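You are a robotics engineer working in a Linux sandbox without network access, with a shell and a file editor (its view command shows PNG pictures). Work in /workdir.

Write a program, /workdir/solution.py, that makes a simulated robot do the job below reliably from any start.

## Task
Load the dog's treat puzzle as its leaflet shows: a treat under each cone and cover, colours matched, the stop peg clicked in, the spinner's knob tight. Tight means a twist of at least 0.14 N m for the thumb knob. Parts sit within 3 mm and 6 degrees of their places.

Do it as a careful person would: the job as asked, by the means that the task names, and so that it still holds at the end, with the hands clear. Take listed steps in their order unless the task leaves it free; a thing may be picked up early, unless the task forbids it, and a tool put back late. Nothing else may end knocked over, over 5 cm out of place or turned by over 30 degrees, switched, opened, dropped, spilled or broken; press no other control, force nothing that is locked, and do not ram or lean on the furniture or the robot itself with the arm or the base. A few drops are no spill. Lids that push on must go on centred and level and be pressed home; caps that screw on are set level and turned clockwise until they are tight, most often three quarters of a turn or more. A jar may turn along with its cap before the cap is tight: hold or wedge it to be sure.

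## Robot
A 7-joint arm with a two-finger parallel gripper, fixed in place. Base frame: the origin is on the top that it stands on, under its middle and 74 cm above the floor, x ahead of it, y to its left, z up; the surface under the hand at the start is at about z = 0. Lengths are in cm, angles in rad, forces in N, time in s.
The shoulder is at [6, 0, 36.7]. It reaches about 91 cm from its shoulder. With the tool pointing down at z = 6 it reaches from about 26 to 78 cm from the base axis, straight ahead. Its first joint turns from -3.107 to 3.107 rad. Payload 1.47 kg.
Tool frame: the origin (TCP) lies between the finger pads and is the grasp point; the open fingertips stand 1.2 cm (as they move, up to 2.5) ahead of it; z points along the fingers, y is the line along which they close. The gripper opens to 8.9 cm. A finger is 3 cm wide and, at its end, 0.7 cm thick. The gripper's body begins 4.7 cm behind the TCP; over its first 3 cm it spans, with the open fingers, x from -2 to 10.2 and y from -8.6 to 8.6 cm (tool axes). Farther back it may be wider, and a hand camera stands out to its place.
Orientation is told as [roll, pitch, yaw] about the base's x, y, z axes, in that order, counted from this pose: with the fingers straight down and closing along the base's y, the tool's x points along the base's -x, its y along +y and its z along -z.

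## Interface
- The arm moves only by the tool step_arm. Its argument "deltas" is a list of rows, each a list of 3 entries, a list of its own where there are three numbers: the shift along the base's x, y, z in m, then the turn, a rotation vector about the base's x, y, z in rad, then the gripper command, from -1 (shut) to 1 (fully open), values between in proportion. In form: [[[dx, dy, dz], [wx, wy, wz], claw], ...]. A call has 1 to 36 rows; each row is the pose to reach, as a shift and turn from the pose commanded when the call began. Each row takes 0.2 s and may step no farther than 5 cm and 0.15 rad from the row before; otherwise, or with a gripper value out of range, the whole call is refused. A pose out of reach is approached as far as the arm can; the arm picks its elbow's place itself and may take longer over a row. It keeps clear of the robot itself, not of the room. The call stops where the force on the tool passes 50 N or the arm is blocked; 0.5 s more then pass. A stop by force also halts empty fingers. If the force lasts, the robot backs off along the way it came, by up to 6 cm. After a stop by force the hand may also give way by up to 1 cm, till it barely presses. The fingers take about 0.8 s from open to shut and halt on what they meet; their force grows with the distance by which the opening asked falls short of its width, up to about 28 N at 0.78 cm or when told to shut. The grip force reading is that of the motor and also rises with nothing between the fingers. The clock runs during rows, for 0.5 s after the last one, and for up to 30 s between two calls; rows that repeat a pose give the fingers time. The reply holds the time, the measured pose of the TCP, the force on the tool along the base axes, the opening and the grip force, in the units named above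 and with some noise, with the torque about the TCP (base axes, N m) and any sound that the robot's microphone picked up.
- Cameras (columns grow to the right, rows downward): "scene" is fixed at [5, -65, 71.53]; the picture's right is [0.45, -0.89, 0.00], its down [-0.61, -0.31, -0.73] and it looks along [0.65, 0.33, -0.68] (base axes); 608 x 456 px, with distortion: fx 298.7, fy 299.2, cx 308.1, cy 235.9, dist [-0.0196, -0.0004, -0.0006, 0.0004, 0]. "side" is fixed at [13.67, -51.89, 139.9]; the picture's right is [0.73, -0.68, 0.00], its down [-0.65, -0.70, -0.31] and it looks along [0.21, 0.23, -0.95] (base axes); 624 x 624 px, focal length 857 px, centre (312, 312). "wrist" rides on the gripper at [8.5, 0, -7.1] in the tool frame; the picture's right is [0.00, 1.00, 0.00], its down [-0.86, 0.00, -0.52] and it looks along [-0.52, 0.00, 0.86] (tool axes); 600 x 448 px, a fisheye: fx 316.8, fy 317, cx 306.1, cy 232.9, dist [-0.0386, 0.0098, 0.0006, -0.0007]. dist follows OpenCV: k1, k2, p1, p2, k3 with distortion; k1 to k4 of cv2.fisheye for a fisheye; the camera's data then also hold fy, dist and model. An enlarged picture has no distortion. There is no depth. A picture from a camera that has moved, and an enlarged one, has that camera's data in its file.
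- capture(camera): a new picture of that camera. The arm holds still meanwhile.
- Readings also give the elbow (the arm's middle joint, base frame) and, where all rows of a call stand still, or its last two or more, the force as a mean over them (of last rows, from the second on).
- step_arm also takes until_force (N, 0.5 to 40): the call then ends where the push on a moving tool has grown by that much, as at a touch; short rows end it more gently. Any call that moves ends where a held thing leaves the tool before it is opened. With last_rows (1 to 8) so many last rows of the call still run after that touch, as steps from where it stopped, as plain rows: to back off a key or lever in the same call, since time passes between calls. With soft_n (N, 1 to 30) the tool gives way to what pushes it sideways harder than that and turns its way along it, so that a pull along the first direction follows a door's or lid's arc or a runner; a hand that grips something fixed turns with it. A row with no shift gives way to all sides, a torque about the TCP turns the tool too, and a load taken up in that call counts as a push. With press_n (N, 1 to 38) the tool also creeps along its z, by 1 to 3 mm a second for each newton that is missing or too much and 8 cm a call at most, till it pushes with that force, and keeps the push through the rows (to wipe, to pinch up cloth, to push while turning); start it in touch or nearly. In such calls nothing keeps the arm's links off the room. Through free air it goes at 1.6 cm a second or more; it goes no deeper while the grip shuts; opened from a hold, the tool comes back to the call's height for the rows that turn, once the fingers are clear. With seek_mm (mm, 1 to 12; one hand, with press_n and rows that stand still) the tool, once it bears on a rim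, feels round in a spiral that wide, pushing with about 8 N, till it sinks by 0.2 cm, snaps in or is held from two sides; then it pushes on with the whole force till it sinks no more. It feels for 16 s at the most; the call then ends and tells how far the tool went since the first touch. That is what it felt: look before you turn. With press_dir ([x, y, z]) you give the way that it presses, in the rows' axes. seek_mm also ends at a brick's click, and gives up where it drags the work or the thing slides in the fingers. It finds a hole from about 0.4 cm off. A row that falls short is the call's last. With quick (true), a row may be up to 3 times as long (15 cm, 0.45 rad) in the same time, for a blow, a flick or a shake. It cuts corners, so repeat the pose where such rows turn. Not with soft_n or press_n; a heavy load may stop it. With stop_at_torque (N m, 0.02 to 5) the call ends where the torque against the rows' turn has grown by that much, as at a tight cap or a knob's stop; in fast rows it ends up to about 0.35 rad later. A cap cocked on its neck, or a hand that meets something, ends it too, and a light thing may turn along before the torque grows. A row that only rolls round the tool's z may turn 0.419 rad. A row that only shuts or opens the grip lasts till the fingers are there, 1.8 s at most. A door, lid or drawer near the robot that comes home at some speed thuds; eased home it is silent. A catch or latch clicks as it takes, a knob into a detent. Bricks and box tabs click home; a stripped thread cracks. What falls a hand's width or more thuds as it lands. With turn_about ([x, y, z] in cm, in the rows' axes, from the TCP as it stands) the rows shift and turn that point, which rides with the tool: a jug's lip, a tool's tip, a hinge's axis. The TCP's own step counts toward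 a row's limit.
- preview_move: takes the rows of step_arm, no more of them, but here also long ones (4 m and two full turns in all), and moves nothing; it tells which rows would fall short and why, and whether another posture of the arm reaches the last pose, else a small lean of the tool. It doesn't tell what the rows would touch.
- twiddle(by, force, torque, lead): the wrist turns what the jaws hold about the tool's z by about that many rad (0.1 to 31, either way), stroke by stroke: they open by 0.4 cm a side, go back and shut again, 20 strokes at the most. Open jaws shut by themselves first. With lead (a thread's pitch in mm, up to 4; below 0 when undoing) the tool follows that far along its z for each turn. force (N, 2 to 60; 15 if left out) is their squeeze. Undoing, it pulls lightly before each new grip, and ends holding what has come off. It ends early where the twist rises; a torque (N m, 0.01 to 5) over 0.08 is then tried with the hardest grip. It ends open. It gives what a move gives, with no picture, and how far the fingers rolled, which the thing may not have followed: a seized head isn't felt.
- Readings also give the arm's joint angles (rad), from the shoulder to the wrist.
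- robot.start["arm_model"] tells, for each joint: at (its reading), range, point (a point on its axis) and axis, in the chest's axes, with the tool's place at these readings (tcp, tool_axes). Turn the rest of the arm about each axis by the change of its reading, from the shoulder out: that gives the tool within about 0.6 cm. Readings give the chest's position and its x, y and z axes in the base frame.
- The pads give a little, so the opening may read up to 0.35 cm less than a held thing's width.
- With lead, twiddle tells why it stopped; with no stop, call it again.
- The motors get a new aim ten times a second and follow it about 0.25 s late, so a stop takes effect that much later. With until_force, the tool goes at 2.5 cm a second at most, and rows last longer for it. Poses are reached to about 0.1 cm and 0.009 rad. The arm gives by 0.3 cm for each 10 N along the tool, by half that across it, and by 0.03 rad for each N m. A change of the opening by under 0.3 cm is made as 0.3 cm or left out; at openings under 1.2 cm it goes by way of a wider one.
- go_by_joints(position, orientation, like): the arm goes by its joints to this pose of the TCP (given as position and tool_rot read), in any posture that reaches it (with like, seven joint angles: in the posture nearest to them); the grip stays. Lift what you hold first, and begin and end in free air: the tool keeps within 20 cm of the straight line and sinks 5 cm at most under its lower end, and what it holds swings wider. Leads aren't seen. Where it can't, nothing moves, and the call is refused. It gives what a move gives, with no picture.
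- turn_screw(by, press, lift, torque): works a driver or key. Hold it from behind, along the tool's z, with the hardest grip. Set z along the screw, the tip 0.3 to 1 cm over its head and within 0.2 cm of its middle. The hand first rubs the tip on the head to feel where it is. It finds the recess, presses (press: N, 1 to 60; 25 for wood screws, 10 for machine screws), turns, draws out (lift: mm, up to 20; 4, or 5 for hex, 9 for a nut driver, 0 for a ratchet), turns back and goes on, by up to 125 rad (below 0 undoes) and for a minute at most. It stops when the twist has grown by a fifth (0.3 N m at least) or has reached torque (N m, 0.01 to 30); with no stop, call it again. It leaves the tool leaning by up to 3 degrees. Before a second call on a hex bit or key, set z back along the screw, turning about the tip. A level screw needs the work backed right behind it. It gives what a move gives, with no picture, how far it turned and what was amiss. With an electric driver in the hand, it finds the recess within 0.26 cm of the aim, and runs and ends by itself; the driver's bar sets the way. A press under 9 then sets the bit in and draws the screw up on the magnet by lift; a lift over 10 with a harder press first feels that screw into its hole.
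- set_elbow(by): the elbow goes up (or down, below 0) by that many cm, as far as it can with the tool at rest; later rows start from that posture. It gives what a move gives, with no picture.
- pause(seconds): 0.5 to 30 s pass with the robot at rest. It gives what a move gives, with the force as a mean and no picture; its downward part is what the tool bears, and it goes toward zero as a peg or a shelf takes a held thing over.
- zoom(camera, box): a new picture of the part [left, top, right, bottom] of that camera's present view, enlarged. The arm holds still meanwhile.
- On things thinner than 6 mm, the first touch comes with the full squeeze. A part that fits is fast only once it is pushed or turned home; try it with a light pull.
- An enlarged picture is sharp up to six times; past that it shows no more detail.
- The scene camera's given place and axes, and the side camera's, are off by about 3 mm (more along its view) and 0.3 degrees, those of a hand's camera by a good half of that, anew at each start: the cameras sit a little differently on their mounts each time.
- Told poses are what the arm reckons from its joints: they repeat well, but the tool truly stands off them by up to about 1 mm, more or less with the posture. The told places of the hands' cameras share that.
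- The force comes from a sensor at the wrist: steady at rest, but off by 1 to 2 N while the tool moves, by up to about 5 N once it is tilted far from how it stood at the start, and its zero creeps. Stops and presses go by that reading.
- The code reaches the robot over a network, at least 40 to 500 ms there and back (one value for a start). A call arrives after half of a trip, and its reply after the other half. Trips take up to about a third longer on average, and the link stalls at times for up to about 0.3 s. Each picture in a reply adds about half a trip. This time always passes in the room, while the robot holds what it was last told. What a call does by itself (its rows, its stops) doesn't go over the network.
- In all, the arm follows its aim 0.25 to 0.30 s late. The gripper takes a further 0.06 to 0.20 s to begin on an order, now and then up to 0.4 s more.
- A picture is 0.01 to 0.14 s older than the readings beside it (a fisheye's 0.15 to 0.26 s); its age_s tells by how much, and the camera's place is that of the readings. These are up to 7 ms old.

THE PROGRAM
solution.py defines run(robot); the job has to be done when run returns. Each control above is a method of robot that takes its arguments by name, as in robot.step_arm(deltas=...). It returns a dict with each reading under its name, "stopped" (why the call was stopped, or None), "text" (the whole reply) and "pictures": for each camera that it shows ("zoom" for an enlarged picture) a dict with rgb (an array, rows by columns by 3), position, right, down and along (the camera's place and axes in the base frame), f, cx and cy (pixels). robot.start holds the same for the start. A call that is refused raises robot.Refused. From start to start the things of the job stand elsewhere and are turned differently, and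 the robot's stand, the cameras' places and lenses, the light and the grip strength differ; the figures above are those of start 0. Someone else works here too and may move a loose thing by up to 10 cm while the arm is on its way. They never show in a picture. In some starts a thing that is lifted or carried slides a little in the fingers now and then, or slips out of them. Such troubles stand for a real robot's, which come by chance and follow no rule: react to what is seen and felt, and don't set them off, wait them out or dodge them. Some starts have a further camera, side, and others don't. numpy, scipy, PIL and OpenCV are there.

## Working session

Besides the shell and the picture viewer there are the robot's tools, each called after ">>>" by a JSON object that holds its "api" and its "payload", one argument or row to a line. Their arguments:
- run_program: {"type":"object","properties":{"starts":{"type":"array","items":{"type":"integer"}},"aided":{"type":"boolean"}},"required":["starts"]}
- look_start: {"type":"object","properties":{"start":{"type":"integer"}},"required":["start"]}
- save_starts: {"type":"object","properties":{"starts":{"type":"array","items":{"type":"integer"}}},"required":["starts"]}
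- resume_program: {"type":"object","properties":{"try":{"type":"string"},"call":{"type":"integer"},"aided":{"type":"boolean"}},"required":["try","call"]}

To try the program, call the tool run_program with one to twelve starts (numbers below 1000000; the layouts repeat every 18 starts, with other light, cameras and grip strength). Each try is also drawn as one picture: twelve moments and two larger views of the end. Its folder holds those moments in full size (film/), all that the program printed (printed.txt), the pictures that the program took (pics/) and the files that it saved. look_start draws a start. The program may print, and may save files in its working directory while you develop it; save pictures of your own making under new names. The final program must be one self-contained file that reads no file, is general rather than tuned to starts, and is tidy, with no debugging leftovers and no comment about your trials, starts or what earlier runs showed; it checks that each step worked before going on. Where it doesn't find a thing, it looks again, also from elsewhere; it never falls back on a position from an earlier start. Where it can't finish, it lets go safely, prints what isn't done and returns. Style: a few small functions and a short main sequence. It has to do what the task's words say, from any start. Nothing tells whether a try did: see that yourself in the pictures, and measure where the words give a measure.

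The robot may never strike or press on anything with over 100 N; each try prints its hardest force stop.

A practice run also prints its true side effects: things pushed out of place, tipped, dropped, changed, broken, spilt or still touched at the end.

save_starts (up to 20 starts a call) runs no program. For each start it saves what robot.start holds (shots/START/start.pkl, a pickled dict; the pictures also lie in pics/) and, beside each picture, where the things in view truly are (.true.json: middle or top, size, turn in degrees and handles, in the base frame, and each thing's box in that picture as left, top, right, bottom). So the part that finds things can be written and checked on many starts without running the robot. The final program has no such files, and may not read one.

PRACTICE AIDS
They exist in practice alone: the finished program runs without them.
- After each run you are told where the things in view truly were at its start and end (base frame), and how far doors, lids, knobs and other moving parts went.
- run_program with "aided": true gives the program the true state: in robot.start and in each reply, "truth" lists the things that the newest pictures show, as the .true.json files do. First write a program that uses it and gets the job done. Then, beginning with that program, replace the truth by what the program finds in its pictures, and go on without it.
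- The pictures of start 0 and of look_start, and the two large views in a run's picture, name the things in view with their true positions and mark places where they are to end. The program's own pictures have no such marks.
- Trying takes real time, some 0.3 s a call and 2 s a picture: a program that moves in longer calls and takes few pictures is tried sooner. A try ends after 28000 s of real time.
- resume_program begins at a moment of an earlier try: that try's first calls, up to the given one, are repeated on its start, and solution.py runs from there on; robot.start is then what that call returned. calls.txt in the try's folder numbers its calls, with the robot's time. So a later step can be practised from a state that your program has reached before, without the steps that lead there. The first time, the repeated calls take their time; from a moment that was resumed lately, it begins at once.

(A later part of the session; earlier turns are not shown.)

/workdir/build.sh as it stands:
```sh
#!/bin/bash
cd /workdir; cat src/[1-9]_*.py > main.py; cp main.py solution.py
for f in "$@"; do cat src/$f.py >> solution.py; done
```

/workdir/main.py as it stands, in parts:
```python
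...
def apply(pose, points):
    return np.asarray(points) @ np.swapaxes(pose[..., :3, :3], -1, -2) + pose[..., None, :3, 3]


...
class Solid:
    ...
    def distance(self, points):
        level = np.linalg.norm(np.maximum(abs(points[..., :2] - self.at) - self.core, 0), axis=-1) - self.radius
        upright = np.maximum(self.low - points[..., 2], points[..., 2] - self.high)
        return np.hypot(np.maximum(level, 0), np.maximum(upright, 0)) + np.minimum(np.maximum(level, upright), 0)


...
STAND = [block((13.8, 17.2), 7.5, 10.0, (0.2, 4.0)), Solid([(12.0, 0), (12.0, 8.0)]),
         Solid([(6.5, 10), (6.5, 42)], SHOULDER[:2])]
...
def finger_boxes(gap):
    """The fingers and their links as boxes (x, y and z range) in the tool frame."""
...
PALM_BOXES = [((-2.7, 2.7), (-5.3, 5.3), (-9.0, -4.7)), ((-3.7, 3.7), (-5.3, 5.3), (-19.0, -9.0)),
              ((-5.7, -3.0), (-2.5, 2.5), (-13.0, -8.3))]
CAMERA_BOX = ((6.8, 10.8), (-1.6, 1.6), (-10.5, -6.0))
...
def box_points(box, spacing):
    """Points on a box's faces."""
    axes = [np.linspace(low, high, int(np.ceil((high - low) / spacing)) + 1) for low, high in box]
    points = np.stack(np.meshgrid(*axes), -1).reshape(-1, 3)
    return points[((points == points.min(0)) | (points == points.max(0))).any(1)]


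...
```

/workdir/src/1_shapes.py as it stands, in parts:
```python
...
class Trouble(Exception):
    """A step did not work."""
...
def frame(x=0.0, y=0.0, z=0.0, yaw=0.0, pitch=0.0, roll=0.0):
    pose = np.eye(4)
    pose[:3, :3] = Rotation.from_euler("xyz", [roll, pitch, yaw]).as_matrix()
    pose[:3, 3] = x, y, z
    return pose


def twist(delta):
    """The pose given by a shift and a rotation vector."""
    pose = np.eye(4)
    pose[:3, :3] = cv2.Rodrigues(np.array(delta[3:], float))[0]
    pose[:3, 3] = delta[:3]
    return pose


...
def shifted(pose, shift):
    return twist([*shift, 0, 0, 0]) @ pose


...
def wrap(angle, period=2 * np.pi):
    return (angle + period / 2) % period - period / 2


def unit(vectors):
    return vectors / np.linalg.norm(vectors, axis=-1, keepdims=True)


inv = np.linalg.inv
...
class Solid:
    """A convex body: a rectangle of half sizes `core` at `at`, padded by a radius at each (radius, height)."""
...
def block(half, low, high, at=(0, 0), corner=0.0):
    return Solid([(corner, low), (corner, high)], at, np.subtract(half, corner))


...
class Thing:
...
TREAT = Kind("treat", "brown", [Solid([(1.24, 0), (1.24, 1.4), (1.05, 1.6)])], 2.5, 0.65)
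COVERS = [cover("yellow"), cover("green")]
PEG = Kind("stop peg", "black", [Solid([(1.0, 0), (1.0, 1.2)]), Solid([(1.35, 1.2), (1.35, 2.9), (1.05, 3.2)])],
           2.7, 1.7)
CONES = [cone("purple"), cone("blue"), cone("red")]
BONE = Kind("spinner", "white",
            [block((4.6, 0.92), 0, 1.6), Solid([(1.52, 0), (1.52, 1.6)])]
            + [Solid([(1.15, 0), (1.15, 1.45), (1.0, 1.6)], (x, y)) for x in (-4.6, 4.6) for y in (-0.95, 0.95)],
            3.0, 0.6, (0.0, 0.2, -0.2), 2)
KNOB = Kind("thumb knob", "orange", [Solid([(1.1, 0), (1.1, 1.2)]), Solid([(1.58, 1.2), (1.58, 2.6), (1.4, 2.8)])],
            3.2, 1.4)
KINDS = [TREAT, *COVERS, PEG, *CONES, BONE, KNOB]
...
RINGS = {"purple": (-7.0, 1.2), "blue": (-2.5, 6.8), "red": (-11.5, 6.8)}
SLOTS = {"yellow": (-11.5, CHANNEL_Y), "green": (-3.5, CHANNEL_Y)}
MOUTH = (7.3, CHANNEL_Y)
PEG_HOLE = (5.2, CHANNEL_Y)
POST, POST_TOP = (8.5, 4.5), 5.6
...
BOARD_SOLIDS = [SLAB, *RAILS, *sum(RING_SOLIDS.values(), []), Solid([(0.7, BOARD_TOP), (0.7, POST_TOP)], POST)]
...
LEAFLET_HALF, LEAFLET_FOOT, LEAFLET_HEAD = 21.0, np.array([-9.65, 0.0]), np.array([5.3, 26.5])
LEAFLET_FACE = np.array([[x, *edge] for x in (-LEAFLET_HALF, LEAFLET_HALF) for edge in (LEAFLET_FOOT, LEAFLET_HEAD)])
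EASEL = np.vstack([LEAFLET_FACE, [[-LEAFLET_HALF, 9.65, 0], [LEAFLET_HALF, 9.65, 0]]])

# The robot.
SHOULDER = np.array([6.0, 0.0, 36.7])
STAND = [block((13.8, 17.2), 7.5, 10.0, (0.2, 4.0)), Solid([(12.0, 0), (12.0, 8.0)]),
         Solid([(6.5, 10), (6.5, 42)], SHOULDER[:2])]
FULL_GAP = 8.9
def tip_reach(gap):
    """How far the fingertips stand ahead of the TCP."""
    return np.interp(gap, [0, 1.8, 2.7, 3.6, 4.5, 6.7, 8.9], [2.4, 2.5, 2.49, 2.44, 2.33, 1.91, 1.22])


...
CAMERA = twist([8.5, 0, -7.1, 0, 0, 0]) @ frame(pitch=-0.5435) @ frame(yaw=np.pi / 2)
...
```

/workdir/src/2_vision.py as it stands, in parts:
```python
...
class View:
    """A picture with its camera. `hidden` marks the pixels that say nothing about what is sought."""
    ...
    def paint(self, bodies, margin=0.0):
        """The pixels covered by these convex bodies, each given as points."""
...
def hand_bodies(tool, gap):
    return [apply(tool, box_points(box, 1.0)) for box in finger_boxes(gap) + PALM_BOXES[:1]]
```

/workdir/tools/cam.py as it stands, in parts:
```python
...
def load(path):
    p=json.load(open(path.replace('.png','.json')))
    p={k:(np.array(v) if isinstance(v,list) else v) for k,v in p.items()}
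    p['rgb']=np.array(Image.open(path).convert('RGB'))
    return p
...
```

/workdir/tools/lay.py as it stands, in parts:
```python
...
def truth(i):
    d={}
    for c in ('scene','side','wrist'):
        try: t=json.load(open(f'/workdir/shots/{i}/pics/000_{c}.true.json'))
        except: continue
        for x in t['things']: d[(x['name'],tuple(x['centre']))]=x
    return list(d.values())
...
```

```bash
cd /workdir && ls tools runs; cat tools/lay.py tools/t_vis.py tools/mont.py tools/last.sh; python3 tools/lay.py | head -80
```

```text
runs:
002_start0
003_start5
004_start0
005_start0
006_start0
007_start0

tools:
cam.py
dims.py
last.sh
lay.py
mont.py
t_vis.py
import json,pickle,numpy as np
def truth(i):
    d={}
    for c in ('scene','side','wrist'):
        try: t=json.load(open(f'/workdir/shots/{i}/pics/000_{c}.true.json'))
        except: continue
        for x in t['things']: d[(x['name'],tuple(x['centre']))]=x
    return list(d.values())
if __name__=='__main__':
  for i in range(18):
    T=truth(i); s=pickle.load(open(f'/workdir/shots/{i}/start.pkl','rb'))
    b=[t for t in T if t['name']=='puzzle board'][0]
    a=np.radians(b['yaw']); R=np.array([[np.cos(a),np.sin(a)],[-np.sin(a),np.cos(a)]])
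    print(i,'n',len(T),'board',b['centre'],b['yaw'],'robot in board',np.round(R@-np.array(b['centre'][:2])),'tcp',s['position'],s['tool_rot'],'chest',s['chest position'], 'sh',s['arm_model']['point'][1])
    out=[]
    for t in sorted(T,key=lambda t:t['name']):
        if t is b: continue
        p=np.array(t['centre'][:2]); q=R@(p-b['centre'][:2])
        out.append(f"{t['name'].split()[-1]}({q[0]:.0f},{q[1]:.0f},{t['yaw']-b['yaw']:.0f})r{np.hypot(p[0]-6,p[1]):.0f}" if t['name'].split()[-1] in('cover','spinner','leaflet') else f"{t['name'].split()[-1]}({q[0]:.0f},{q[1]:.0f})r{np.hypot(p[0]-6,p[1]):.0f}")
    print('    ',' '.join(out))
import sys,pickle,time; sys.path[:0]=['/workdir','/workdir/tools']
from main import *; from lay import truth
from PIL import Image
np.set_printoptions(precision=2,suppress=True,linewidth=170)
def err(pose,t): return np.r_[pose[:2,3]-t['centre'][:2],np.degrees(wrap(yaw_of(pose)-np.radians(t['yaw'])))]
NAME={'treat':'liver treat','cover':'sliding cover','peg':'stop peg','cone':'wooden cone','spinner':'bone spinner','knob':'thumb knob'}
for i in map(int,sys.argv[1:]):
    s=pickle.load(open(f'/workdir/shots/{i}/start.pkl','rb')); T=truth(i); t0=time.time()
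    sc=View(s['pictures']['scene']); w=View(s['pictures']['wrist'])
    tool=frame(*s['position'],*s['tool_rot'][::-1])@np.diag([-1.,1,-1,1]); w.hidden|=w.paint(hand_bodies(tool,8.9),.15)
    tb=[t for t in T if 'board' in t['name']][0]; tl=[t for t in T if 'leaflet' in t['name']]
    b=find_board(sc); bw=find_board(w); t1=time.time()
    B=frame(*tb['centre'][:2],0,np.radians(tb['yaw'])); l=find_leaflet([w,sc],B); t2=time.time()
    cov=w.hidden|w.paint([apply(B,SLAB.points),apply(l.pose,EASEL)]+[apply(B,x.points) for x in BOARD_SOLIDS]+[x.points for x in STAND],.3)
    out=[]
    for k in KINDS:
        tt=[t for t in T if t['name']==NAME[k.name.split()[-1]]]
        for f in detect(w,k,cov):
            e=min((err(f.pose,t) for t in tt),key=lambda e:np.hypot(*e[:2])); d=np.hypot(*e[:2])
            out.append(f"{k.colour}:{d:.1f}"+(f"/{wrap(e[2],180):.0f}" if k.symmetry==2 else '')+(f'!!{f.share:.2f}' if d>1.2 else ''))
    print(i,'board',None if b is None else err(b,tb),None if bw is None else err(bw,tb),'leaf',err(l.pose,tl[0]) if tl else None,f'{l.share:.2f} t{t1-t0:.1f} {t2-t1:.1f} {time.time()-t2:.1f}\n    ',*out)
    im=w.picture['rgb'].copy(); im[cov]=im[cov]//2+np.array([60,0,60],np.uint8); Image.fromarray(im).save(f'/tmp/v_{i}.png')
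import sys
from PIL import Image
def mont(out, files, cols=3, scale=1.0):
    ims=[Image.open(f).convert('RGB') for f in files]
    w=int(max(i.width for i in ims)*scale); h=int(max(i.height for i in ims)*scale)
    rows=(len(ims)+cols-1)//cols
    M=Image.new('RGB',(w*cols,h*rows))
    for k,i in enumerate(ims):
        if scale!=1: i=i.resize((int(i.width*scale),int(i.height*scale)),Image.LANCZOS)
        M.paste(i,(k%cols*w,k//cols*h))
    M.save(out)
if __name__=='__main__':
    mont(sys.argv[1], sys.argv[4:], int(sys.argv[2]), float(sys.argv[3]))
ls -d /workdir/runs/* | tail -${1:-1}
0 n 15 board [48.7, -16.6, 2.8] -46.0 robot in board [-46. -24.] tcp [37.0, 12.8, 29.02] [-0.002, 0.0, -0.002] chest [0.01, -0.01, 36.69] sh [6.0, 0.0, 0.0]
     spinner(29,20,-8)r81 treat(-11,-15)r31 treat(-23,-6)r23 treat(-35,-3)r17 treat(-21,3)r31 treat(-27,3)r27 leaflet(-9,28,-7)r58 cover(24,-15,28)r65 cover(22,-1,15)r66 peg(28,5)r74 knob(31,11)r78 cone(-28,11)r33 cone(-36,12)r32 cone(-21,9)r35
1 n 14 board [21.6, -42.6, 2.8] -97.0 robot in board [-40. -27.] tcp [10.36, -48.46, 31.03] [0.002, 0.0, 0.0] chest [-0.01, -0.0, 36.71] sh [6.0, 0.0, 0.0]
     spinner(24,13,23)r73 treat(-10,-20)r30 treat(-22,-17)r19 treat(-38,-6)r15 treat(-21,-10)r22 treat(-24,-2)r25 cover(36,-12,-6)r77 cover(22,-16,-1)r62 peg(25,6)r70 knob(34,-2)r76 cone(-29,14)r37 cone(-35,1)r22 cone(-24,7)r32
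2 n 15 board [48.4, 21.4, 2.8] 11.0 robot in board [-52. -12.] tcp [47.19, 24.97, 24.58] [0.0, 0.0, 0.0] chest [0.03, -0.01, 36.7] sh [6.0, 0.0, 0.0]
     spinner(29,8,-12)r78 treat(-22,0)r27 treat(-27,2)r24 treat(-32,7)r24 treat(-20,9)r34 treat(-31,13)r30 leaflet(11,29,-19)r70 cover(32,-17,-34)r77 cover(22,-7,0)r67 peg(23,-1)r70 knob(29,1)r76 cone(-28,22)r39 cone(-37,20)r34 cone(-21,17)r39
3 n 15 board [52.9, -16.3, 2.8] -42.0 robot in board [-50. -23.] tcp [45.34, -9.51, 29.93] [0.0, 0.0, 0.002] chest [-0.0, -0.0, 36.72] sh [6.0, 0.0, 0.0]
     spinner(29,11,14)r80 treat(-15,-17)r31 treat(-28,-9)r20 treat(-21,-19)r24 treat(-22,-13)r24 treat(-21,-4)r29 leaflet(13,28,-2)r75 cover(23,-19,-39)r69 cover(23,-8,-24)r69 peg(20,3)r70 knob(31,-8)r78 cone(-35,9)r30 cone(-38,16)r36 cone(-24,13)r38
4 n 15 board [56.2, -12.6, 2.8] -53.0 robot in board [-44. -37.] tcp [44.72, 12.01, 32.38] [0.002, 0.0, -0.002] chest [-0.01, -0.0, 36.69] sh [6.0, 0.0, 0.0]
     spinner(28,9,3)r80 treat(-16,-22)r27 treat(-24,-21)r20 treat(-36,-7)r26 treat(-20,-15)r27 treat(-24,-9)r28 leaflet(-1,26,3)r71 cover(33,-8,44)r77 cover(25,-16,-3)r67 peg(22,0)r71 knob(25,-8)r69 cone(-30,-1)r33 cone(-40,-0)r32 cone(-22,0)r38
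5 n 15 board [44.3, 14.8, 2.8] -144.0 robot in board [ 45. -14.] tcp [45.29, -9.71, 30.6] [0.0, 0.0, 0.002] chest [0.0, -0.0, 36.69] sh [6.0, 0.0, 0.0]
     spinner(26,25,41)r38 treat(-21,-11)r60 treat(-20,-19)r60 treat(-31,-16)r71 treat(-22,-5)r62 treat(-28,-4)r68 leaflet(-11,33,25)r67 cover(35,5,-1)r16 cover(25,-8,7)r15 peg(24,1)r19 knob(23,15)r31 cone(-34,8)r76 cone(-41,3)r82 cone(-26,7)r68
6 n 15 board [56.9, -13.2, 2.8] -41.0 robot in board [-52. -27.] tcp [37.69, 13.03, 28.66] [-0.002, 0.0, 0.002] chest [-0.0, -0.02, 36.72] sh [6.0, 0.0, 0.0]
     spinner(26,3,-5)r78 treat(-22,-20)r26 treat(-27,2)r32 treat(-34,-10)r19 treat(-14,-17)r33 treat(-23,-13)r26 leaflet(-1,27,-3)r68 cover(28,-20,0)r76 cover(21,-12,5)r69 peg(22,-6)r71 knob(32,-14)r80 cone(-27,10)r39 cone(-37,5)r30 cone(-21,5)r39
7 n 14 board [49.3, -19.5, 2.8] -53.0 robot in board [-45. -28.] tcp [42.47, -26.41, 35.26] [0.0, 0.0, 0.0] chest [-0.0, -0.01, 36.71] sh [6.0, 0.0, 0.0]
     spinner(25,18,33)r78 treat(-20,-5)r28 treat(-20,-13)r24 treat(-37,2)r25 treat(-24,-0)r29 treat(-29,-8)r20 cover(32,1,2)r77 cover(23,-5,12)r67 peg(21,3)r67 knob(29,9)r78 cone(-32,12)r36 cone(-41,9)r31 cone(-23,7)r35
8 n 15 board [50.2, -17.6, 2.8] -46.0 robot in board [-48. -24.] tcp [40.99, 13.58, 35.55] [-0.002, 0.0, 0.0] chest [-0.0, -0.01, 36.7] sh [6.0, 0.0, 0.0]
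     spinner(25,20,-7)r79 treat(-11,-15)r32 treat(-26,-18)r18 treat(-33,-3)r20 treat(-20,11)r38 treat(-22,-8)r24 leaflet(-10,35,9)r64 cover(34,-10,32)r78 cover(24,-2,3)r69 peg(20,5)r68 knob(22,13)r73 cone(-32,11)r32 cone(-40,3)r22 cone(-21,18)r44
9 n 15 board [45.1, -13.6, 2.8] 142.0 robot in board [44. 17.] tcp [44.35, -13.11, 32.86] [0.002, 0.002, 0.002] chest [0.01, 0.0, 36.68] sh [6.0, 0.0, 0.0]
     spinner(28,5,8)r14 treat(-13,-17)r60 treat(-28,-15)r73 treat(-37,-4)r78 treat(-21,-1)r62 treat(-28,-7)r70 leaflet(-1,25,-9)r42 cover(33,-13,-14)r28 cover(16,-23,-45)r43 peg(25,-7)r25 knob(25,-15)r32 cone(-31,17)r71 cone(-40,7)r80 cone(-27,7)r66
10 n 15 board [47.8, 6.2, 2.8] 177.0 robot in board [47.  9.] tcp [35.92, -21.84, 27.24] [0.0, 0.0, 0.0] chest [0.0, -0.01, 36.7] sh [6.0, 0.0, 0.0]
     spinner(27,10,-337)r14 treat(-6,-21)r56 treat(-25,-11)r69 treat(-36,-14)r81 treat(-20,-15)r65 treat(-30,-1)r73 leaflet(13,31,-2)r36 cover(32,-16,-35)r26 cover(16,-17,-23)r36 peg(26,-3)r19 knob(21,-8)r26 cone(-28,10)r69 cone(-37,-3)r79 cone(-22,2)r64
11 n 15 board [46.4, -12.2, 2.8] 119.0 robot in board [33. 35.] tcp [37.75, -21.45, 30.24] [0.0, 0.0, 0.002] chest [0.0, 0.0, 36.69] sh [6.0, 0.0, 0.0]
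     spinner(22,18,2)r14 treat(-18,-16)r66 treat(-16,-22)r69 treat(-22,-26)r76 treat(-22,-6)r63 treat(-28,-16)r74 leaflet(-10,25,19)r40 cover(34,-10,24)r40 cover(27,2,-6)r28 peg(22,7)r24 knob(33,8)r22 cone(-34,-0)r71 cone(-34,-8)r75 cone(-27,2)r63
12 n 14 board [50.5, -18.8, 2.8] -48.0 robot in board [-48. -25.] tcp [40.34, -16.78, 34.47] [0.0, 0.0, 0.0] chest [0.01, -0.01, 36.71] sh [6.0, 0.0, 0.0]
     spinner(26,15,13)r78 treat(-25,7)r34 treat(-26,-15)r19 treat(-27,-6)r22 treat(-20,-4)r29 treat(-30,8)r32 cover(30,-13,-6)r74 cover(25,-5,0)r71 peg(14,16)r69 knob(32,7)r81 cone(-31,14)r37 cone(-43,0)r21 cone(-19,16)r44
13 n 15 board [24.2, -38.9, 2.8] -95.0 robot in board [-37. -27.] tcp [27.48, -32.5, 30.41] [0.0, 0.0, 0.0] chest [0.02, -0.0, 36.68] sh [6.0, 0.0, 0.0]
     spinner(23,16,21)r71 treat(-22,-16)r16 treat(-21,-8)r21 treat(-34,-4)r18 treat(-24,5)r30 treat(-22,-3)r24 leaflet(-13,29,13)r56 cover(37,1,-11)r78 cover(20,-17,-28)r58 peg(24,4)r66 knob(27,-4)r67 cone(-30,8)r31 cone(-41,-5)r17 cone(-22,12)r37
14 n 15 board [28.5, 13.2, 2.8] -88.0 robot in board [ 12. -29.] tcp [41.85, 19.72, 35.2] [0.0, 0.0, 0.0] chest [-0.0, -0.01, 36.7] sh [6.0, 0.0, 0.0]
     spinner(27,12,-7)r38 treat(-22,-16)r35 treat(-24,-8)r39 treat(-35,-7)r50 treat(-21,-2)r40 treat(-14,-15)r28 leaflet(9,30,-8)r53 cover(37,-15,-5)r26 cover(24,-12,-34)r16 peg(25,-2)r25 knob(33,2)r32 cone(-24,14)r52 cone(-28,5)r49 cone(-21,5)r43
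15 n 14 board [54.3, -13.9, 2.8] -46.0 robot in board [-48. -29.] tcp [31.64, -23.51, 27.2] [0.002, 0.0, 0.0] chest [-0.01, -0.01, 36.69] sh [6.0, 0.0, 0.0]
     spinner(28,10,-18)r80 treat(-22,-14)r24 treat(-28,-10)r22 treat(-35,-10)r17 treat(-20,-4)r31 treat(-27,-2)r28 cover(34,-17,-11)r78 cover(16,-22,-15)r60 peg(22,-3)r69 knob(35,-2)r82 cone(-34,6)r33 cone(-40,-2)r23 cone(-26,4)r34
16 n 15 board [26.1, 21.1, 2.8] -78.0 robot in board [ 15. -30.] tcp [45.44, 8.68, 33.68] [0.0, 0.0, -0.002] chest [0.01, 0.0, 36.69] sh [6.0, 0.0, 0.0]
     spinner(32,3,-11)r31 treat(-24,-3)r45 treat(-30,-12)r48 treat(-39,-4)r59 treat(-22,4)r48 treat(-31,1)r53 leaflet(15,25,-11)r49 cover(31,-14,-27)r18 cover(23,-10,-15)r16 peg(22,1)r26 knob(33,-4)r26 cone(-24,22)r61 cone(-38,11)r65 cone(-25,12)r54
17 n 14 board [52.6, -19.4, 2.8] -46.0 robot in board [-50. -24.] tcp [30.18, -35.37, 27.54] [0.0, 0.0, -0.003] chest [0.01, -0.0, 36.7] sh [6.0, 0.0, 0.0]
     spinner(24,17,-22)r80 treat(-24,-6)r26 treat(-23,-16)r24 treat(-29,-14)r19 treat(-19,10)r41 treat(-35,3)r25 cover(33,-10,30)r79 cover(15,-17,-11)r61 peg(22,-3)r71 knob(30,6)r81 cone(-21,18)r46 cone(-35,13)r35 cone(-26,8)r35
```

View /workdir/start0/pics/000_scene.png

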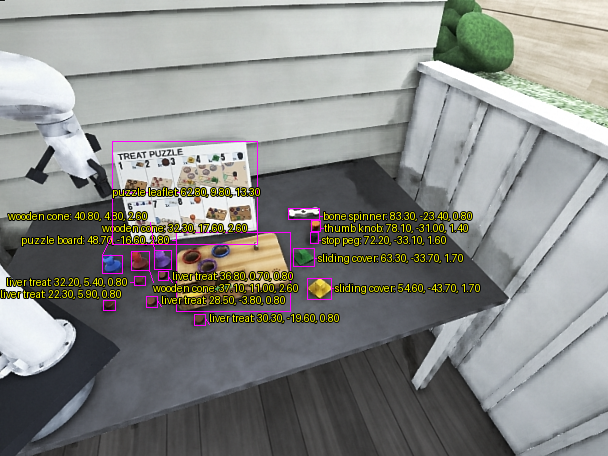

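```bash
cd /workdir && cat > src/3_motion.py <<'EOF'


# ---------------------------------------------------------------- the arm

def tool_pose(point, heading, lean):
    """The tool pointing down with its camera towards `heading`, leaning so that the camera's side rises."""
    return frame(*point, heading, -lean, np.pi)


def posture(pose):
    """A tool pose as the arm sees it: bearing, radius, height, the camera's heading from outward, pitch, roll."""
    x, y = pose[:2, 3] - SHOULDER[:2]
    roll, pitch, heading = Rotation.from_matrix(pose[:3, :3]).as_euler("xyz")
    bearing = np.arctan2(y, x)
    return np.array([bearing, np.hypot(x, y), pose[2, 3], wrap(heading - bearing), pitch, wrap(roll - np.pi)])


def pose_at(posture):
    bearing, radius, height, heading, pitch, roll = posture
    return frame(SHOULDER[0] + radius * np.cos(bearing), SHOULDER[1] + radius * np.sin(bearing), height,
                 heading + bearing, pitch, roll + np.pi)


def wrist_of(poses):
    """Where the arm's sixth joint stands for these tool poses."""
    axis = poses[..., :3, 2]
    flange = poses[..., :3, 3] - 24.7 * axis
    inward = (SHOULDER - flange) * [1, 1, 0]
    return flange + 7.6 * unit(inward - axis * (inward * axis).sum(-1, keepdims=True))


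def offset(start, pose):
    """The shift and the rotation vector from one pose to another, in the base's axes."""
    return pose[:3, 3] - start[:3, 3], Rotation.from_matrix(pose[:3, :3] @ start[:3, :3].T).as_rotvec()


def sweep(postures):
    """Poses a row apart on the way through these postures."""
    poses = []
    for start, end in zip(postures, postures[1:]):
        change = end - start
        length = np.linalg.norm(change[:3] * [max(start[1], end[1]), 1, 1])
        turn = np.linalg.norm([change[0] + change[3], change[4], change[5]])
        rows = int(np.ceil(max(length / 3, turn / 0.12)))
        poses += [pose_at(start + change * (k + 1) / rows) for k in range(rows)]
    return poses


class Hand:
    """The robot's tool, with its latest readings."""

    def __init__(self, robot):
        self.robot = robot
        self.claw = 1.0
        self.mount = np.eye(4)
        self.read(robot.start)

    def read(self, reply):
        self.reply = reply
        self.pose = frame(*reply["position"], *reply["tool_rot"][::-1]) @ np.diag([-1.0, 1, -1, 1])
        self.gap = reply["finger_gap"]
        self.posture = posture(self.pose)
        last_joint = reply["joint angles"][6]
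        self.posture[3] = wrap(self.posture[3] + last_joint) - last_joint
        return reply

    def rows(self, poses):
        offsets = (offset(self.pose, pose) for pose in poses)
        return [[(shift / 100).tolist(), turn.tolist(), self.claw] for shift, turn in offsets]

    def follow(self, poses, **options):
        """Go through these poses; tells whether that ran to its end."""
        size = 36 if np.linalg.norm(offset(self.pose, poses[min(len(poses) - 1, 20)])[1]) < 1.2 else 22
        if self.read(self.robot.step_arm(deltas=self.rows(poses[:size]), **options))["stopped"]:
            return False
        return len(poses) <= size or (self.at(poses[size - 1], 1.0) and self.follow(poses[size:], **options))

    def at(self, pose, slack):
        shift, turn = offset(self.pose, pose)
        return np.linalg.norm(shift) < slack and np.linalg.norm(turn) < slack / 10

    def straight(self, goal, step=1.5, **options):
        """Go in a straight line; tells whether the tool got there."""
        shift, turn = offset(self.pose, goal)
        rows = int(max(np.linalg.norm(shift) / step, np.linalg.norm(turn) / 0.1)) + 1
        turned = [twist([0, 0, 0, *turn * k / rows])[:3, :3] @ self.pose[:3, :3] for k in range(1, rows + 1)]
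        poses = [shifted(self.pose, shift * k / rows) for k in range(1, rows + 1)]
        for pose, axes in zip(poses, turned):
            pose[:3, :3] = axes
        return self.follow(poses + [goal], **options) and self.at(goal, 0.4)

    def set_gap(self, gap):
        self.claw = float(np.clip(2 * gap / FULL_GAP - 1, -1, 1))
        self.follow([self.pose])

    def look(self):
        return self.view(self.read(self.robot.capture(camera="wrist")))

    def view(self, reply):
        view = View(reply["pictures"]["wrist"])
        view.pose = view.told @ self.mount
        view.hidden |= view.paint(hand_bodies(self.pose, self.gap), 0.1)
        return view
EOF
cat > src/x_reach.py <<'EOF'

import pickle
def run(robot):
    h=Hand(robot); print(h.posture, robot.start['joint angles'])
    home=np.array([0,45,20,0,0,0.])
    up=h.posture.copy(); up[2]=35; mid=home.copy(); mid[2]=35
    h.follow(sweep([h.posture,up,mid,home])); print(h.reply['text'])
    rng=np.random.default_rng(0); out=[]
    while len(out)<700:
        p=np.array([rng.uniform(-1,.6),rng.choice([rng.uniform(12,35),rng.uniform(12,88),rng.uniform(65,88)]),rng.choice([2,4,8,14,28]),rng.uniform(-3.1,3.1),-np.radians(rng.choice([-30,-20,-10,0,0,10,20,30,40,50])),0])
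        P=pose_at(p); d=np.linalg.norm(wrist_of(P)-SHOULDER)
        if d>68 or d<10: continue
        mid=p.copy(); mid[1]=np.clip(p[1],35,60); mid[2]=20; top=p.copy(); top[2]=max(p[2],8)
        path=sweep([h.posture,mid,top,p]); path=path[::-1][::3][::-1]
        try: t=robot.preview_move(deltas=h.rows(path))['text']
        except robot.Refused as e: t='REF '+str(e)
        out.append((p,d,len(path),t))
    pickle.dump(out,open('reach.pkl','wb'))
EOF
./build.sh x_reach
```

```text
(no output)
```

>>> {"api": "run_program", "payload": {
  "starts": [0],
  "aided": true
}}

```text
start 0: the program ran to its end; ended at 177 s after 702 calls; force stops 0; side effects: none; picture: runs/009_start0/film.png
truly, at the start (base frame, cm): puzzle board middle [48.7, -16.6, 2.8], turned -46.0 degrees; liver treat middle [30.3, -19.6, 0.8], turned -22.0 degrees; liver treat middle [28.5, -3.8, 0.8], turned -25.0 degrees; liver treat middle [22.3, 5.9, 0.8], turned 1.0 degrees; liver treat middle [36.8, 0.7, 0.8], turned 63.0 degrees; liver treat middle [32.2, 5.4, 0.8], turned 131.0 degrees; wooden cone middle [37.1, 11.0, 2.6], turned -55.0 degrees; wooden cone middle [32.3, 17.6, 2.6], turned -78.0 degrees; wooden cone middle [40.8, 4.8, 2.6], turned -50.0 degrees; sliding cover middle [54.6, -43.7, 1.7], turned -18.0 degrees; sliding cover middle [63.3, -33.7, 1.7], turned -31.0 degrees; bone spinner middle [83.3, -23.4, 0.8], turned -54.0 degrees; stop peg middle [72.2, -33.1, 1.6], turned -61.0 degrees; thumb knob middle [78.1, -31.0, 1.4], turned -77.0 degrees; puzzle leaflet middle [62.8, 9.8, 13.3], turned -53.0 degrees
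truly, at the end (base frame, cm): puzzle board middle [48.7, -16.6, 2.8], turned -46.0 degrees; liver treat middle [30.3, -19.6, 0.8], turned -22.0 degrees; liver treat middle [28.5, -3.8, 0.8], turned -25.0 degrees; liver treat middle [22.3, 5.9, 0.8], turned 1.0 degrees; liver treat middle [36.8, 0.7, 0.8], turned 63.0 degrees; liver treat middle [32.2, 5.4, 0.8], turned 131.0 degrees; wooden cone middle [37.1, 11.0, 2.6], turned -55.0 degrees; wooden cone middle [32.3, 17.6, 2.6], turned -78.0 degrees; wooden cone middle [40.8, 4.8, 2.6], turned -50.0 degrees; sliding cover middle [54.6, -43.7, 1.7], turned -18.0 degrees; sliding cover middle [63.3, -33.7, 1.7], turned -31.0 degrees; bone spinner middle [83.3, -23.4, 0.8], turned -54.0 degrees; stop peg middle [72.2, -33.1, 1.6], turned -61.0 degrees; thumb knob middle [78.1, -31.0, 1.4], turned -77.0 degrees; puzzle leaflet middle [62.8, 9.8, 13.3], turned -53.0 degrees
[3.91580122e-01 3.35386344e+01 2.90200000e+01 2.74801253e+00
 0.00000000e+00 2.00000000e-03] [1.169, -0.557, -0.714, 2.541, -0.405, 1.077, -2.405]
time: 8.3
position: [50.93, -0.12, 19.95]
tool_rot: [-0.002, -0.002, -3.14]
contact_force: [0.0, -0.2, 0.2]
moment: [0.05, 0.02, 0.0]
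finger_gap: 8.9
grasp_force: 0.0
joint angles: [0.545, 0.145, -0.552, 2.292, 0.115, 0.731, -0.091]
elbow: [14.79, 2.1, 65.0]
joints allow a turn about the tool's z of: [3.84, -2.967]
chest position: [0.01, -0.01, 36.69]
chest axes: [[1.0, 0.0, 0.0], [0.0, 1.0, 0.0], [0.0, 0.0, 1.0]]
```

```bash
cd /workdir && cat > /tmp/a.py <<'EOF'
import sys,pickle,re,collections; sys.path[:0]=['/workdir']
from main import *
np.set_printoptions(precision=2,suppress=True,linewidth=170)
o=pickle.load(open('runs/009_start0/reach.pkl','rb'))
print(collections.Counter(re.sub(r'[-\d.]+','#',t)[:130] for p,d,n,t in o).most_common(8))
pts=lambda P: apply(P,np.vstack([box_points(b,1.5) for b in finger_boxes(8.9)+PALM_BOXES+[CAMERA_BOX]]))
rows=[]
for p,d,n,t in o:
    P=pose_at(p); c=min(s.distance(pts(P)).min() for s in STAND)
    W=wrist_of(P); F=P[:3,3]-24.7*P[:3,2]; rf=np.dot(F[:2]-SHOULDER[:2],[np.cos(p[0]),np.sin(p[0])])
    rows.append((d,c,rf,p,'every' in t,t))
for lo,hi in [(10,15),(15,17),(17,19),(19,22),(22,30),(30,58),(58,61),(61,62),(62,63),(63,64),(64,65),(65,68)]:
    s=[r for r in rows if lo<=r[0]<hi and r[1]>1]; print(lo,hi,len(s),sum(r[4] for r in s))
for d,c,rf,p,ok,t in sorted(rows,key=lambda r:r[0]):
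    if not ok and 16<d<63.5 and c>1: print(f'{d:.1f} c{c:.1f} rf{rf:.0f} az{p[0]:.1f} r{p[1]:.0f} z{p[2]:.0f} psi{p[3]:.1f} lean{-np.degrees(p[4]):.0f}',t[17:110].replace('\n',' '))
EOF
python3 /tmp/a.py
```

```text
[('every row is in reach', 576), ('would fall short: row # (row #: the arm is stretched; short by # cm and # rad; no clear posture reaches the last pose from here; i', 35), ("would fall short: row # (row #: the arm would meet the robot's body; short by # cm and # rad; no clear posture reaches the last po", 33), ("would fall short: row #, # (row #: the arm would meet the robot's body; short by # cm and # rad; no clear posture reaches the last", 21), ('would fall short: row # (row #: the arm is stretched; short by # cm and # rad; no clear posture reaches the last pose from here)', 6), ("would fall short: row #, #, # (row #: the arm would meet the robot's body; short by # cm and # rad; no clear posture reaches the l", 5), ("would fall short: row # (row #: the arm would meet the robot's body; short by # cm and # rad; another posture of the arm reaches t", 5), ('would fall short: row #, # (row #: joint # at its end (# is at the shoulder); short by # cm and # rad; no clear posture reaches th', 3)]
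10 15 31 27
15 17 21 21
17 19 30 30
19 22 57 56
22 30 127 127
30 58 206 206
58 61 37 35
61 62 14 13
62 63 5 5
63 64 15 15
64 65 21 20
65 68 50 4
20.0 c3.3 rf17 az0.6 r29 z2 psi3.0 lean-30  row 12 (row 12: joint 7 at its end (1 is at the shoulder); short by 4.8 cm and 0.0 rad; anot
59.0 c43.2 rf65 az-0.6 r69 z2 psi-2.7 lean-10  row 11, 12 (row 11: joint 7 at its end (1 is at the shoulder); short by 0.4 cm and 0.0 rad; 
60.3 c44.1 rf67 az-0.9 r67 z4 psi-2.3 lean0  row 10, 11, 12 (row 10: joint 7 at its end (1 is at the shoulder); short by 0.2 cm and 0.297
61.1 c40.4 rf65 az-0.9 r56 z28 psi-2.4 lean30  row 10, 11 (row 10: joint 7 at its end (1 is at the shoulder); short by 0.2 cm and 0.192 rad
```

```bash
cd /workdir
python3 - <<'EOF'
import re
s=open('src/1_shapes.py').read()
s=s.replace('''EASEL = np.vstack([LEAFLET_FACE, [[-LEAFLET_HALF, 9.65, 0], [LEAFLET_HALF, 9.65, 0]]])
''','''EASEL = np.vstack([LEAFLET_FACE, [[-LEAFLET_HALF, 9.65, 0], [LEAFLET_HALF, 9.65, 0]]])
EASEL_SOLIDS = [block((LEAFLET_HALF + 0.5, 10.2 - 1.5 * k), 0, 5.4 * (k + 1), (0, 1.5 * k)) for k in range(5)]
WALL = block((30, 10), 0, 100, (0, 21))
''')
s=s.replace('''STAND = [block((13.8, 17.2), 7.5, 10.0, (0.2, 4.0)), Solid([(12.0, 0), (12.0, 8.0)]),
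         Solid([(6.5, 10), (6.5, 42)], SHOULDER[:2])]''','''STAND = [block((13.8, 17.2), 0, 10.0, (0.2, 4.0)), Solid([(6.5, 10), (6.5, 42)], SHOULDER[:2])]''')
open('src/1_shapes.py','w').write(s)
EOF
cat > src/4_plan.py <<'EOF'


# ---------------------------------------------------------------- planning

LEANS = np.radians([0, 8, -8, 15, -15, 22, -22, 30, -30, 37, 44, 50])
LEAN_COST = 6.0


def hand_balls(gap):
    """The hand as balls in the tool frame: centres, and radii that hold a safety margin."""
    boxes = zip(finger_boxes(gap) + PALM_BOXES + [CAMERA_BOX], [0, 0.1, 0.4, 0.6] * 2 + [0.8] * 4)
    balls = [(point, margin) for box, margin in boxes for point in box_points(box, 0.75 + 1.5 * margin)]
    return np.array([point for point, _ in balls]), np.array([margin for _, margin in balls])


def grip_on(kind, heading, lean):
    """The tool's pose on a part, in the part's frame. A leaning hand holds with its fingers' lower corners."""
    aside = min(0.9, 1.5 * abs(lean))
    corner = kind.grip_height - min(0.35, 1.4 * abs(lean))
    height = corner + (1.5 - aside) * np.sin(abs(lean)) + 0.6 * np.cos(lean)
    return tool_pose((0, 0, height), heading, lean) @ frame(np.sign(lean) * aside, 0, 0.6 - tip_reach(kind.width))


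class Scene:
    """What is known to stand on the table."""

    def __init__(self):
        self.board = self.leaflet = None
        self.loose = []
        self.fitted = []  # things in their places, with poses in the board's frame

    def things(self):
        return self.loose + [Thing(thing.kind, self.board @ thing.pose) for thing in self.fitted]

    def obstacles(self):
        """Poses with their solids, and a margin to keep from them."""
        fixed = [(np.eye(4), STAND, 0.5), (self.board, BOARD_SOLIDS, 0), (self.leaflet, EASEL_SOLIDS + [WALL], 1.0)]
        return [entry for entry in fixed if entry[0] is not None] + [(thing.pose, thing.kind.solids, 0.2) for thing in self.things()]

    def clearances(self, centres, radii, skip=None):
        """For each set of balls, its distances from the table and from every obstacle, as far as they are small."""
        found = [(centres[..., 2] - radii).min(1)]
        for pose, solids, margin in self.obstacles():
            if skip is None or pose is not skip.pose:
                local = apply(inv(pose), centres)
                corners = np.vstack([solid.points for solid in solids])
                near = np.all((local > corners.min(0) - radii[:, None] - 4) & (local < corners.max(0) + radii[:, None] + 4), -1)
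                distances = np.full(near.shape, np.inf)
                distances[near] = np.min([solid.distance(local[near]) for solid in solids], axis=0)
                found.append((distances - radii).min(1) - margin)
        return np.array(found)

    def room(self, poses, gap, skip=None, load=None):
        """The clearances of the hand, its load and the wrist at these tool poses."""
        points, radii = hand_balls(gap)
        if load:
            points = np.vstack([points, apply(load.pose, load.kind.points[::3])])
            radii = np.pad(radii, (0, len(points) - len(radii)))
        wrist = wrist_of(poses)
        forearm = unit(unit(SHOULDER - wrist) + [0, 0, 0.7])
        arm = np.stack([poses[:, :3, 3] - 23 * poses[:, :3, 2], wrist, wrist + 9 * forearm], 1)
        centres = np.concatenate([apply(poses, points), arm], 1)
        return self.clearances(centres, np.append(radii, [7.0, 6.5, 5.5]), skip)

    def costs(self, poses, gap, skip=None, least=0.1):
        """How awkward each tool pose is; infinite where it is out of reach or nearer than `least` to something."""
        poses = np.array(poses)
        stretch = np.linalg.norm(wrist_of(poses) - SHOULDER, axis=1)
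        heading = abs(np.array([posture(pose)[3] for pose in poses]))
        costs = 0.3 * heading + 2 * np.maximum(heading - 1.8, 0) + 0.3 * np.maximum(stretch - 60, 0) + 0.3 * np.maximum(20 - stretch, 0)
        reached = (stretch > 16) & (stretch < np.where(heading > 2.1, 50, 63.3)) & (heading < 2.9)
        costs[~reached] = np.inf
        if reached.any():
            room = self.room(poses[reached], gap, skip)
            costs[reached] += np.where(room.min(0) < least, np.inf, (np.maximum(1.3 - room[1:], 0) ** 2).sum(0))
        return costs

    def grasp(self, thing, stops, steepest):
        """The best tool pose on a thing from which it can be brought through these poses, or None."""
        kind, best, least = thing.kind, None, np.inf
        for lean in LEANS[abs(LEANS) <= steepest]:
            for heading in kind.twists:
                if LEAN_COST * abs(lean) < least:
                    grips = kind.turns @ grip_on(kind, heading, lean)
                    picks = self.costs(thing.pose @ grips, kind.width + 2.0, thing)
                    if picks.min() < least:
                        puts = sum(self.costs(stop @ grips, kind.width + 0.8, thing) for stop in stops)
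                        cost = picks.min() + puts.min() / len(stops) + LEAN_COST * abs(lean)
                        if cost < least:
                            best, least = thing.pose @ grips[picks.argmin()], cost
        return best

    def viewpoint(self, point, distance, gap, heading=0.0):
        """A tool pose that shows this point from that far, with the camera's heading from outward near this one."""
        poses, costs = [], []
        for turn in np.linspace(-2.4, 2.4, 13):
            for lean in np.radians([-10, 0, 15, 30, 45, 60]):
                bearing = np.arctan2(point[1], point[0] - SHOULDER[0])
                pose = tool_pose((0, 0, 0), bearing + turn, lean)
                poses.append(shifted(pose, point - apply(pose @ CAMERA, [0, 0, distance])[0]))
                costs.append(2 * abs(lean - 0.45) + 2 * abs(turn - heading))
        costs += self.costs(poses, gap, least=2.0)
        return poses[costs.argmin()] if costs.min() < np.inf else None

    def route(self, start, goal, gap, load=None):
        """Poses from a posture to a tool pose that keep clear of everything, and as low as they can."""
        end = posture(goal)
        least = min(1.5, self.room(np.array([pose_at(start), goal]), gap, load=load).min() - 0.1)
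        for height in (0, 7, 9, 11, 14, 18, 24, 31, 38):
            for radii in ((0, 100), (28, 64), (38, 55)):
                ends = np.array([start, start, start, end, end, end])
                ends[1:5, 2] = np.maximum(ends[1:5, 2], height)
                ends[2:4, 1] = np.clip(ends[2:4, 1], *radii)
                poses = np.array(sweep(ends) + [goal] * 2)
                stretch = np.linalg.norm(wrist_of(poses) - SHOULDER, axis=1)
                if 14 < stretch.min() and stretch.max() < 64.2 and self.room(poses, gap, load=load).min() > least:
                    return list(poses)
        raise Trouble("no free way for the arm")
EOF
cat > src/x_job.py <<'EOF'

np.set_printoptions(precision=2,suppress=True,linewidth=170)
NAME={'treat':'liver treat','cover':'sliding cover','peg':'stop peg','cone':'wooden cone','spinner':'bone spinner','knob':'thumb knob'}
def run(robot):
    h=Hand(robot); r=robot.capture(camera='side'); 
    for t in r['truth']: print(t)
EOF
./build.sh; cat > /tmp/p.py <<'EOF'
import sys,pickle,time; sys.path[:0]=['/workdir','/workdir/tools']
from main import *; from lay import truth
np.set_printoptions(precision=2,suppress=True,linewidth=170)
K={'liver treat':[TREAT]*5,'sliding cover':COVERS,'stop peg':[PEG],'wooden cone':CONES,'bone spinner':[BONE],'thumb knob':[KNOB]}
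for i in range(18):
    T=truth(i); s=Scene(); P=lambda t: frame(*t['centre'][:2],0,np.radians(t['yaw']))
    s.board=P([t for t in T if 'board' in t['name']][0]); l=[t for t in T if 'leaflet' in t['name']]
    s.leaflet=P(l[0]) if l else s.board@frame(0,28)
    for n,ks in K.items(): s.loose+=[Thing(k,P(t)) for k,t in zip(ks,[t for t in T if t['name']==n])]
    out=[]; t0=time.time(); wells=[(*v,2.35) for v in SLOTS.values()]+[(*v,3.1) for v in RINGS.values()]
    for th in sorted(s.loose,key=lambda t:KINDS.index(t.kind)):
        k=th.kind; steep=1
        if k is TREAT: stops=[frame(*wells.pop(0))]
        elif k in COVERS: stops=[frame(*MOUTH,2.8),frame(*SLOTS[k.colour],2.8)]
        elif k is PEG: stops=[frame(*PEG_HOLE,1.6)]
        elif k in CONES: stops=[frame(*RINGS[k.colour],2.8)]
        elif k is BONE: stops=[frame(*POST,2.8)]
        else: stops=[frame(*POST,4.4)]; steep=0
        g=s.grasp(th,[s.board@x for x in stops],steep)
        out.append(k.colour[:3]+(':--' if g is None else f':{-np.degrees(posture(g)[4]):.0f}/{posture(g)[3]:.1f}'))
        s.loose.remove(th)
        if k is not TREAT: s.fitted.append(Thing(k,stops[-1]))
    print(i,f'{time.time()-t0:.0f}s',*out)
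EOF
OMP_NUM_THREADS=1 python3 /tmp/p.py
```

```text
0 1s bro:-0/1.1 bro:-- bro:-- bro:-0/0.6 bro:-0/-0.0 yel:-0/0.4 gre:-0/-0.0 bla:15/0.2 pur:-0/-0.5 blu:-0/0.1 red:-0/0.0 whi:-- ora:--
1 1s bro:-0/-0.0 bro:-- bro:-- bro:-- bro:-- yel:-- gre:-0/-0.1 bla:8/0.0 pur:-0/0.2 blu:-15/0.1 red:-0/0.1 whi:-- ora:--
2 1s bro:-0/-0.2 bro:-- bro:-- bro:-0/-1.4 bro:-0/-0.7 yel:-- gre:-0/-0.1 bla:-0/-0.1 pur:-0/-0.1 blu:-0/0.1 red:-0/-0.0 whi:-- ora:--
3 1s bro:-0/0.1 bro:-- bro:-- bro:-- bro:-0/-0.1 yel:-0/-0.7 gre:-0/-0.6 bla:-0/-0.1 pur:-0/0.0 blu:-0/-0.1 red:-0/0.0 whi:-- ora:--
4 1s bro:-0/0.0 bro:-- bro:-0/0.0 bro:-0/-0.1 bro:-0/0.2 yel:22/0.5 gre:-0/-0.3 bla:8/-0.1 pur:-0/0.1 blu:-0/-0.0 red:-0/-0.0 whi:37/-0.3 ora:-0/0.1
5 1s bro:-0/0.2 bro:-0/-0.1 bro:-- bro:-0/0.1 bro:-0/-0.1 yel:37/2.9 gre:-30/0.3 bla:-22/-0.1 pur:15/0.1 blu:37/0.1 red:-0/0.1 whi:-0/-1.2 ora:-0/0.1
6 1s bro:-- bro:-0/-0.2 bro:-- bro:-0/0.1 bro:-0/-0.0 yel:15/-0.0 gre:-0/-0.1 bla:8/-0.0 pur:-0/-0.4 blu:-0/0.1 red:-0/0.0 whi:22/-0.2 ora:--
7 1s bro:-0/-0.2 bro:-- bro:-- bro:-0/-0.0 bro:-- yel:22/-0.3 gre:-0/-0.1 bla:-0/-0.1 pur:-0/-0.1 blu:-0/-0.1 red:-0/-0.1 whi:-- ora:--
8 1s bro:-0/1.2 bro:-- bro:-- bro:-0/0.0 bro:-- yel:22/0.4 gre:-0/-0.2 bla:-0/-0.1 pur:-0/0.1 blu:-15/0.1 red:-0/-1.9 whi:30/-0.4 ora:--
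9 1s bro:-0/0.1 bro:-- bro:-- bro:-0/-0.2 bro:-0/-0.0 yel:-0/-0.0 gre:-0/-0.2 bla:-8/0.0 pur:8/0.0 blu:30/0.1 red:-0/0.1 whi:30/2.4 ora:-0/-0.0
10 1s bro:-0/0.0 bro:-0/-0.0 bro:-- bro:-0/0.1 bro:-- yel:-8/-0.2 gre:-0/0.4 bla:-22/0.1 pur:-0/0.1 blu:30/0.0 red:-0/-0.1 whi:30/-2.8 ora:--
11 1s bro:-0/-0.1 bro:-0/-0.1 bro:-- bro:-0/-0.6 bro:-- yel:-0/0.3 gre:-0/0.0 bla:-8/0.1 pur:8/0.1 blu:15/-0.0 red:-0/0.1 whi:-- ora:--
12 1s bro:-0/-0.9 bro:-- bro:-- bro:-0/-0.3 bro:-0/0.2 yel:15/-0.2 gre:8/-0.2 bla:-- pur:-0/0.1 blu:-15/0.1 red:-- whi:-- ora:--
13 1s bro:-- bro:-- bro:-- bro:-0/0.9 bro:-- yel:-- gre:-0/-0.6 bla:-0/0.1 pur:-0/1.1 blu:-30/0.0 red:-0/-2.2 whi:8/0.0 ora:-0/-0.1
14 1s bro:-0/-0.0 bro:-- bro:-0/-0.1 bro:-0/-0.3 bro:-0/-0.4 yel:-22/1.2 gre:-- bla:-30/-0.0 pur:-0/0.1 blu:-0/0.1 red:-0/0.0 whi:-- ora:-0/-0.0
15 1s bro:-- bro:-- bro:-- bro:-0/-0.7 bro:-0/-0.0 yel:30/-0.3 gre:-0/-0.3 bla:-0/0.0 pur:-0/0.1 blu:-15/-0.0 red:-0/-0.1 whi:-- ora:--
16 1s bro:-0/-0.1 bro:-0/0.1 bro:-0/0.0 bro:-0/0.0 bro:-0/-0.0 yel:-22/0.5 gre:-30/0.2 bla:-22/-0.9 pur:-0/-0.0 blu:-0/-0.1 red:-0/-0.0 whi:-- ora:-0/0.0
17 1s bro:-0/0.1 bro:-- bro:-- bro:-- bro:-- yel:30/0.4 gre:-0/-0.2 bla:8/0.1 pur:-- blu:-0/0.0 red:-0/0.0 whi:-- ora:--
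```

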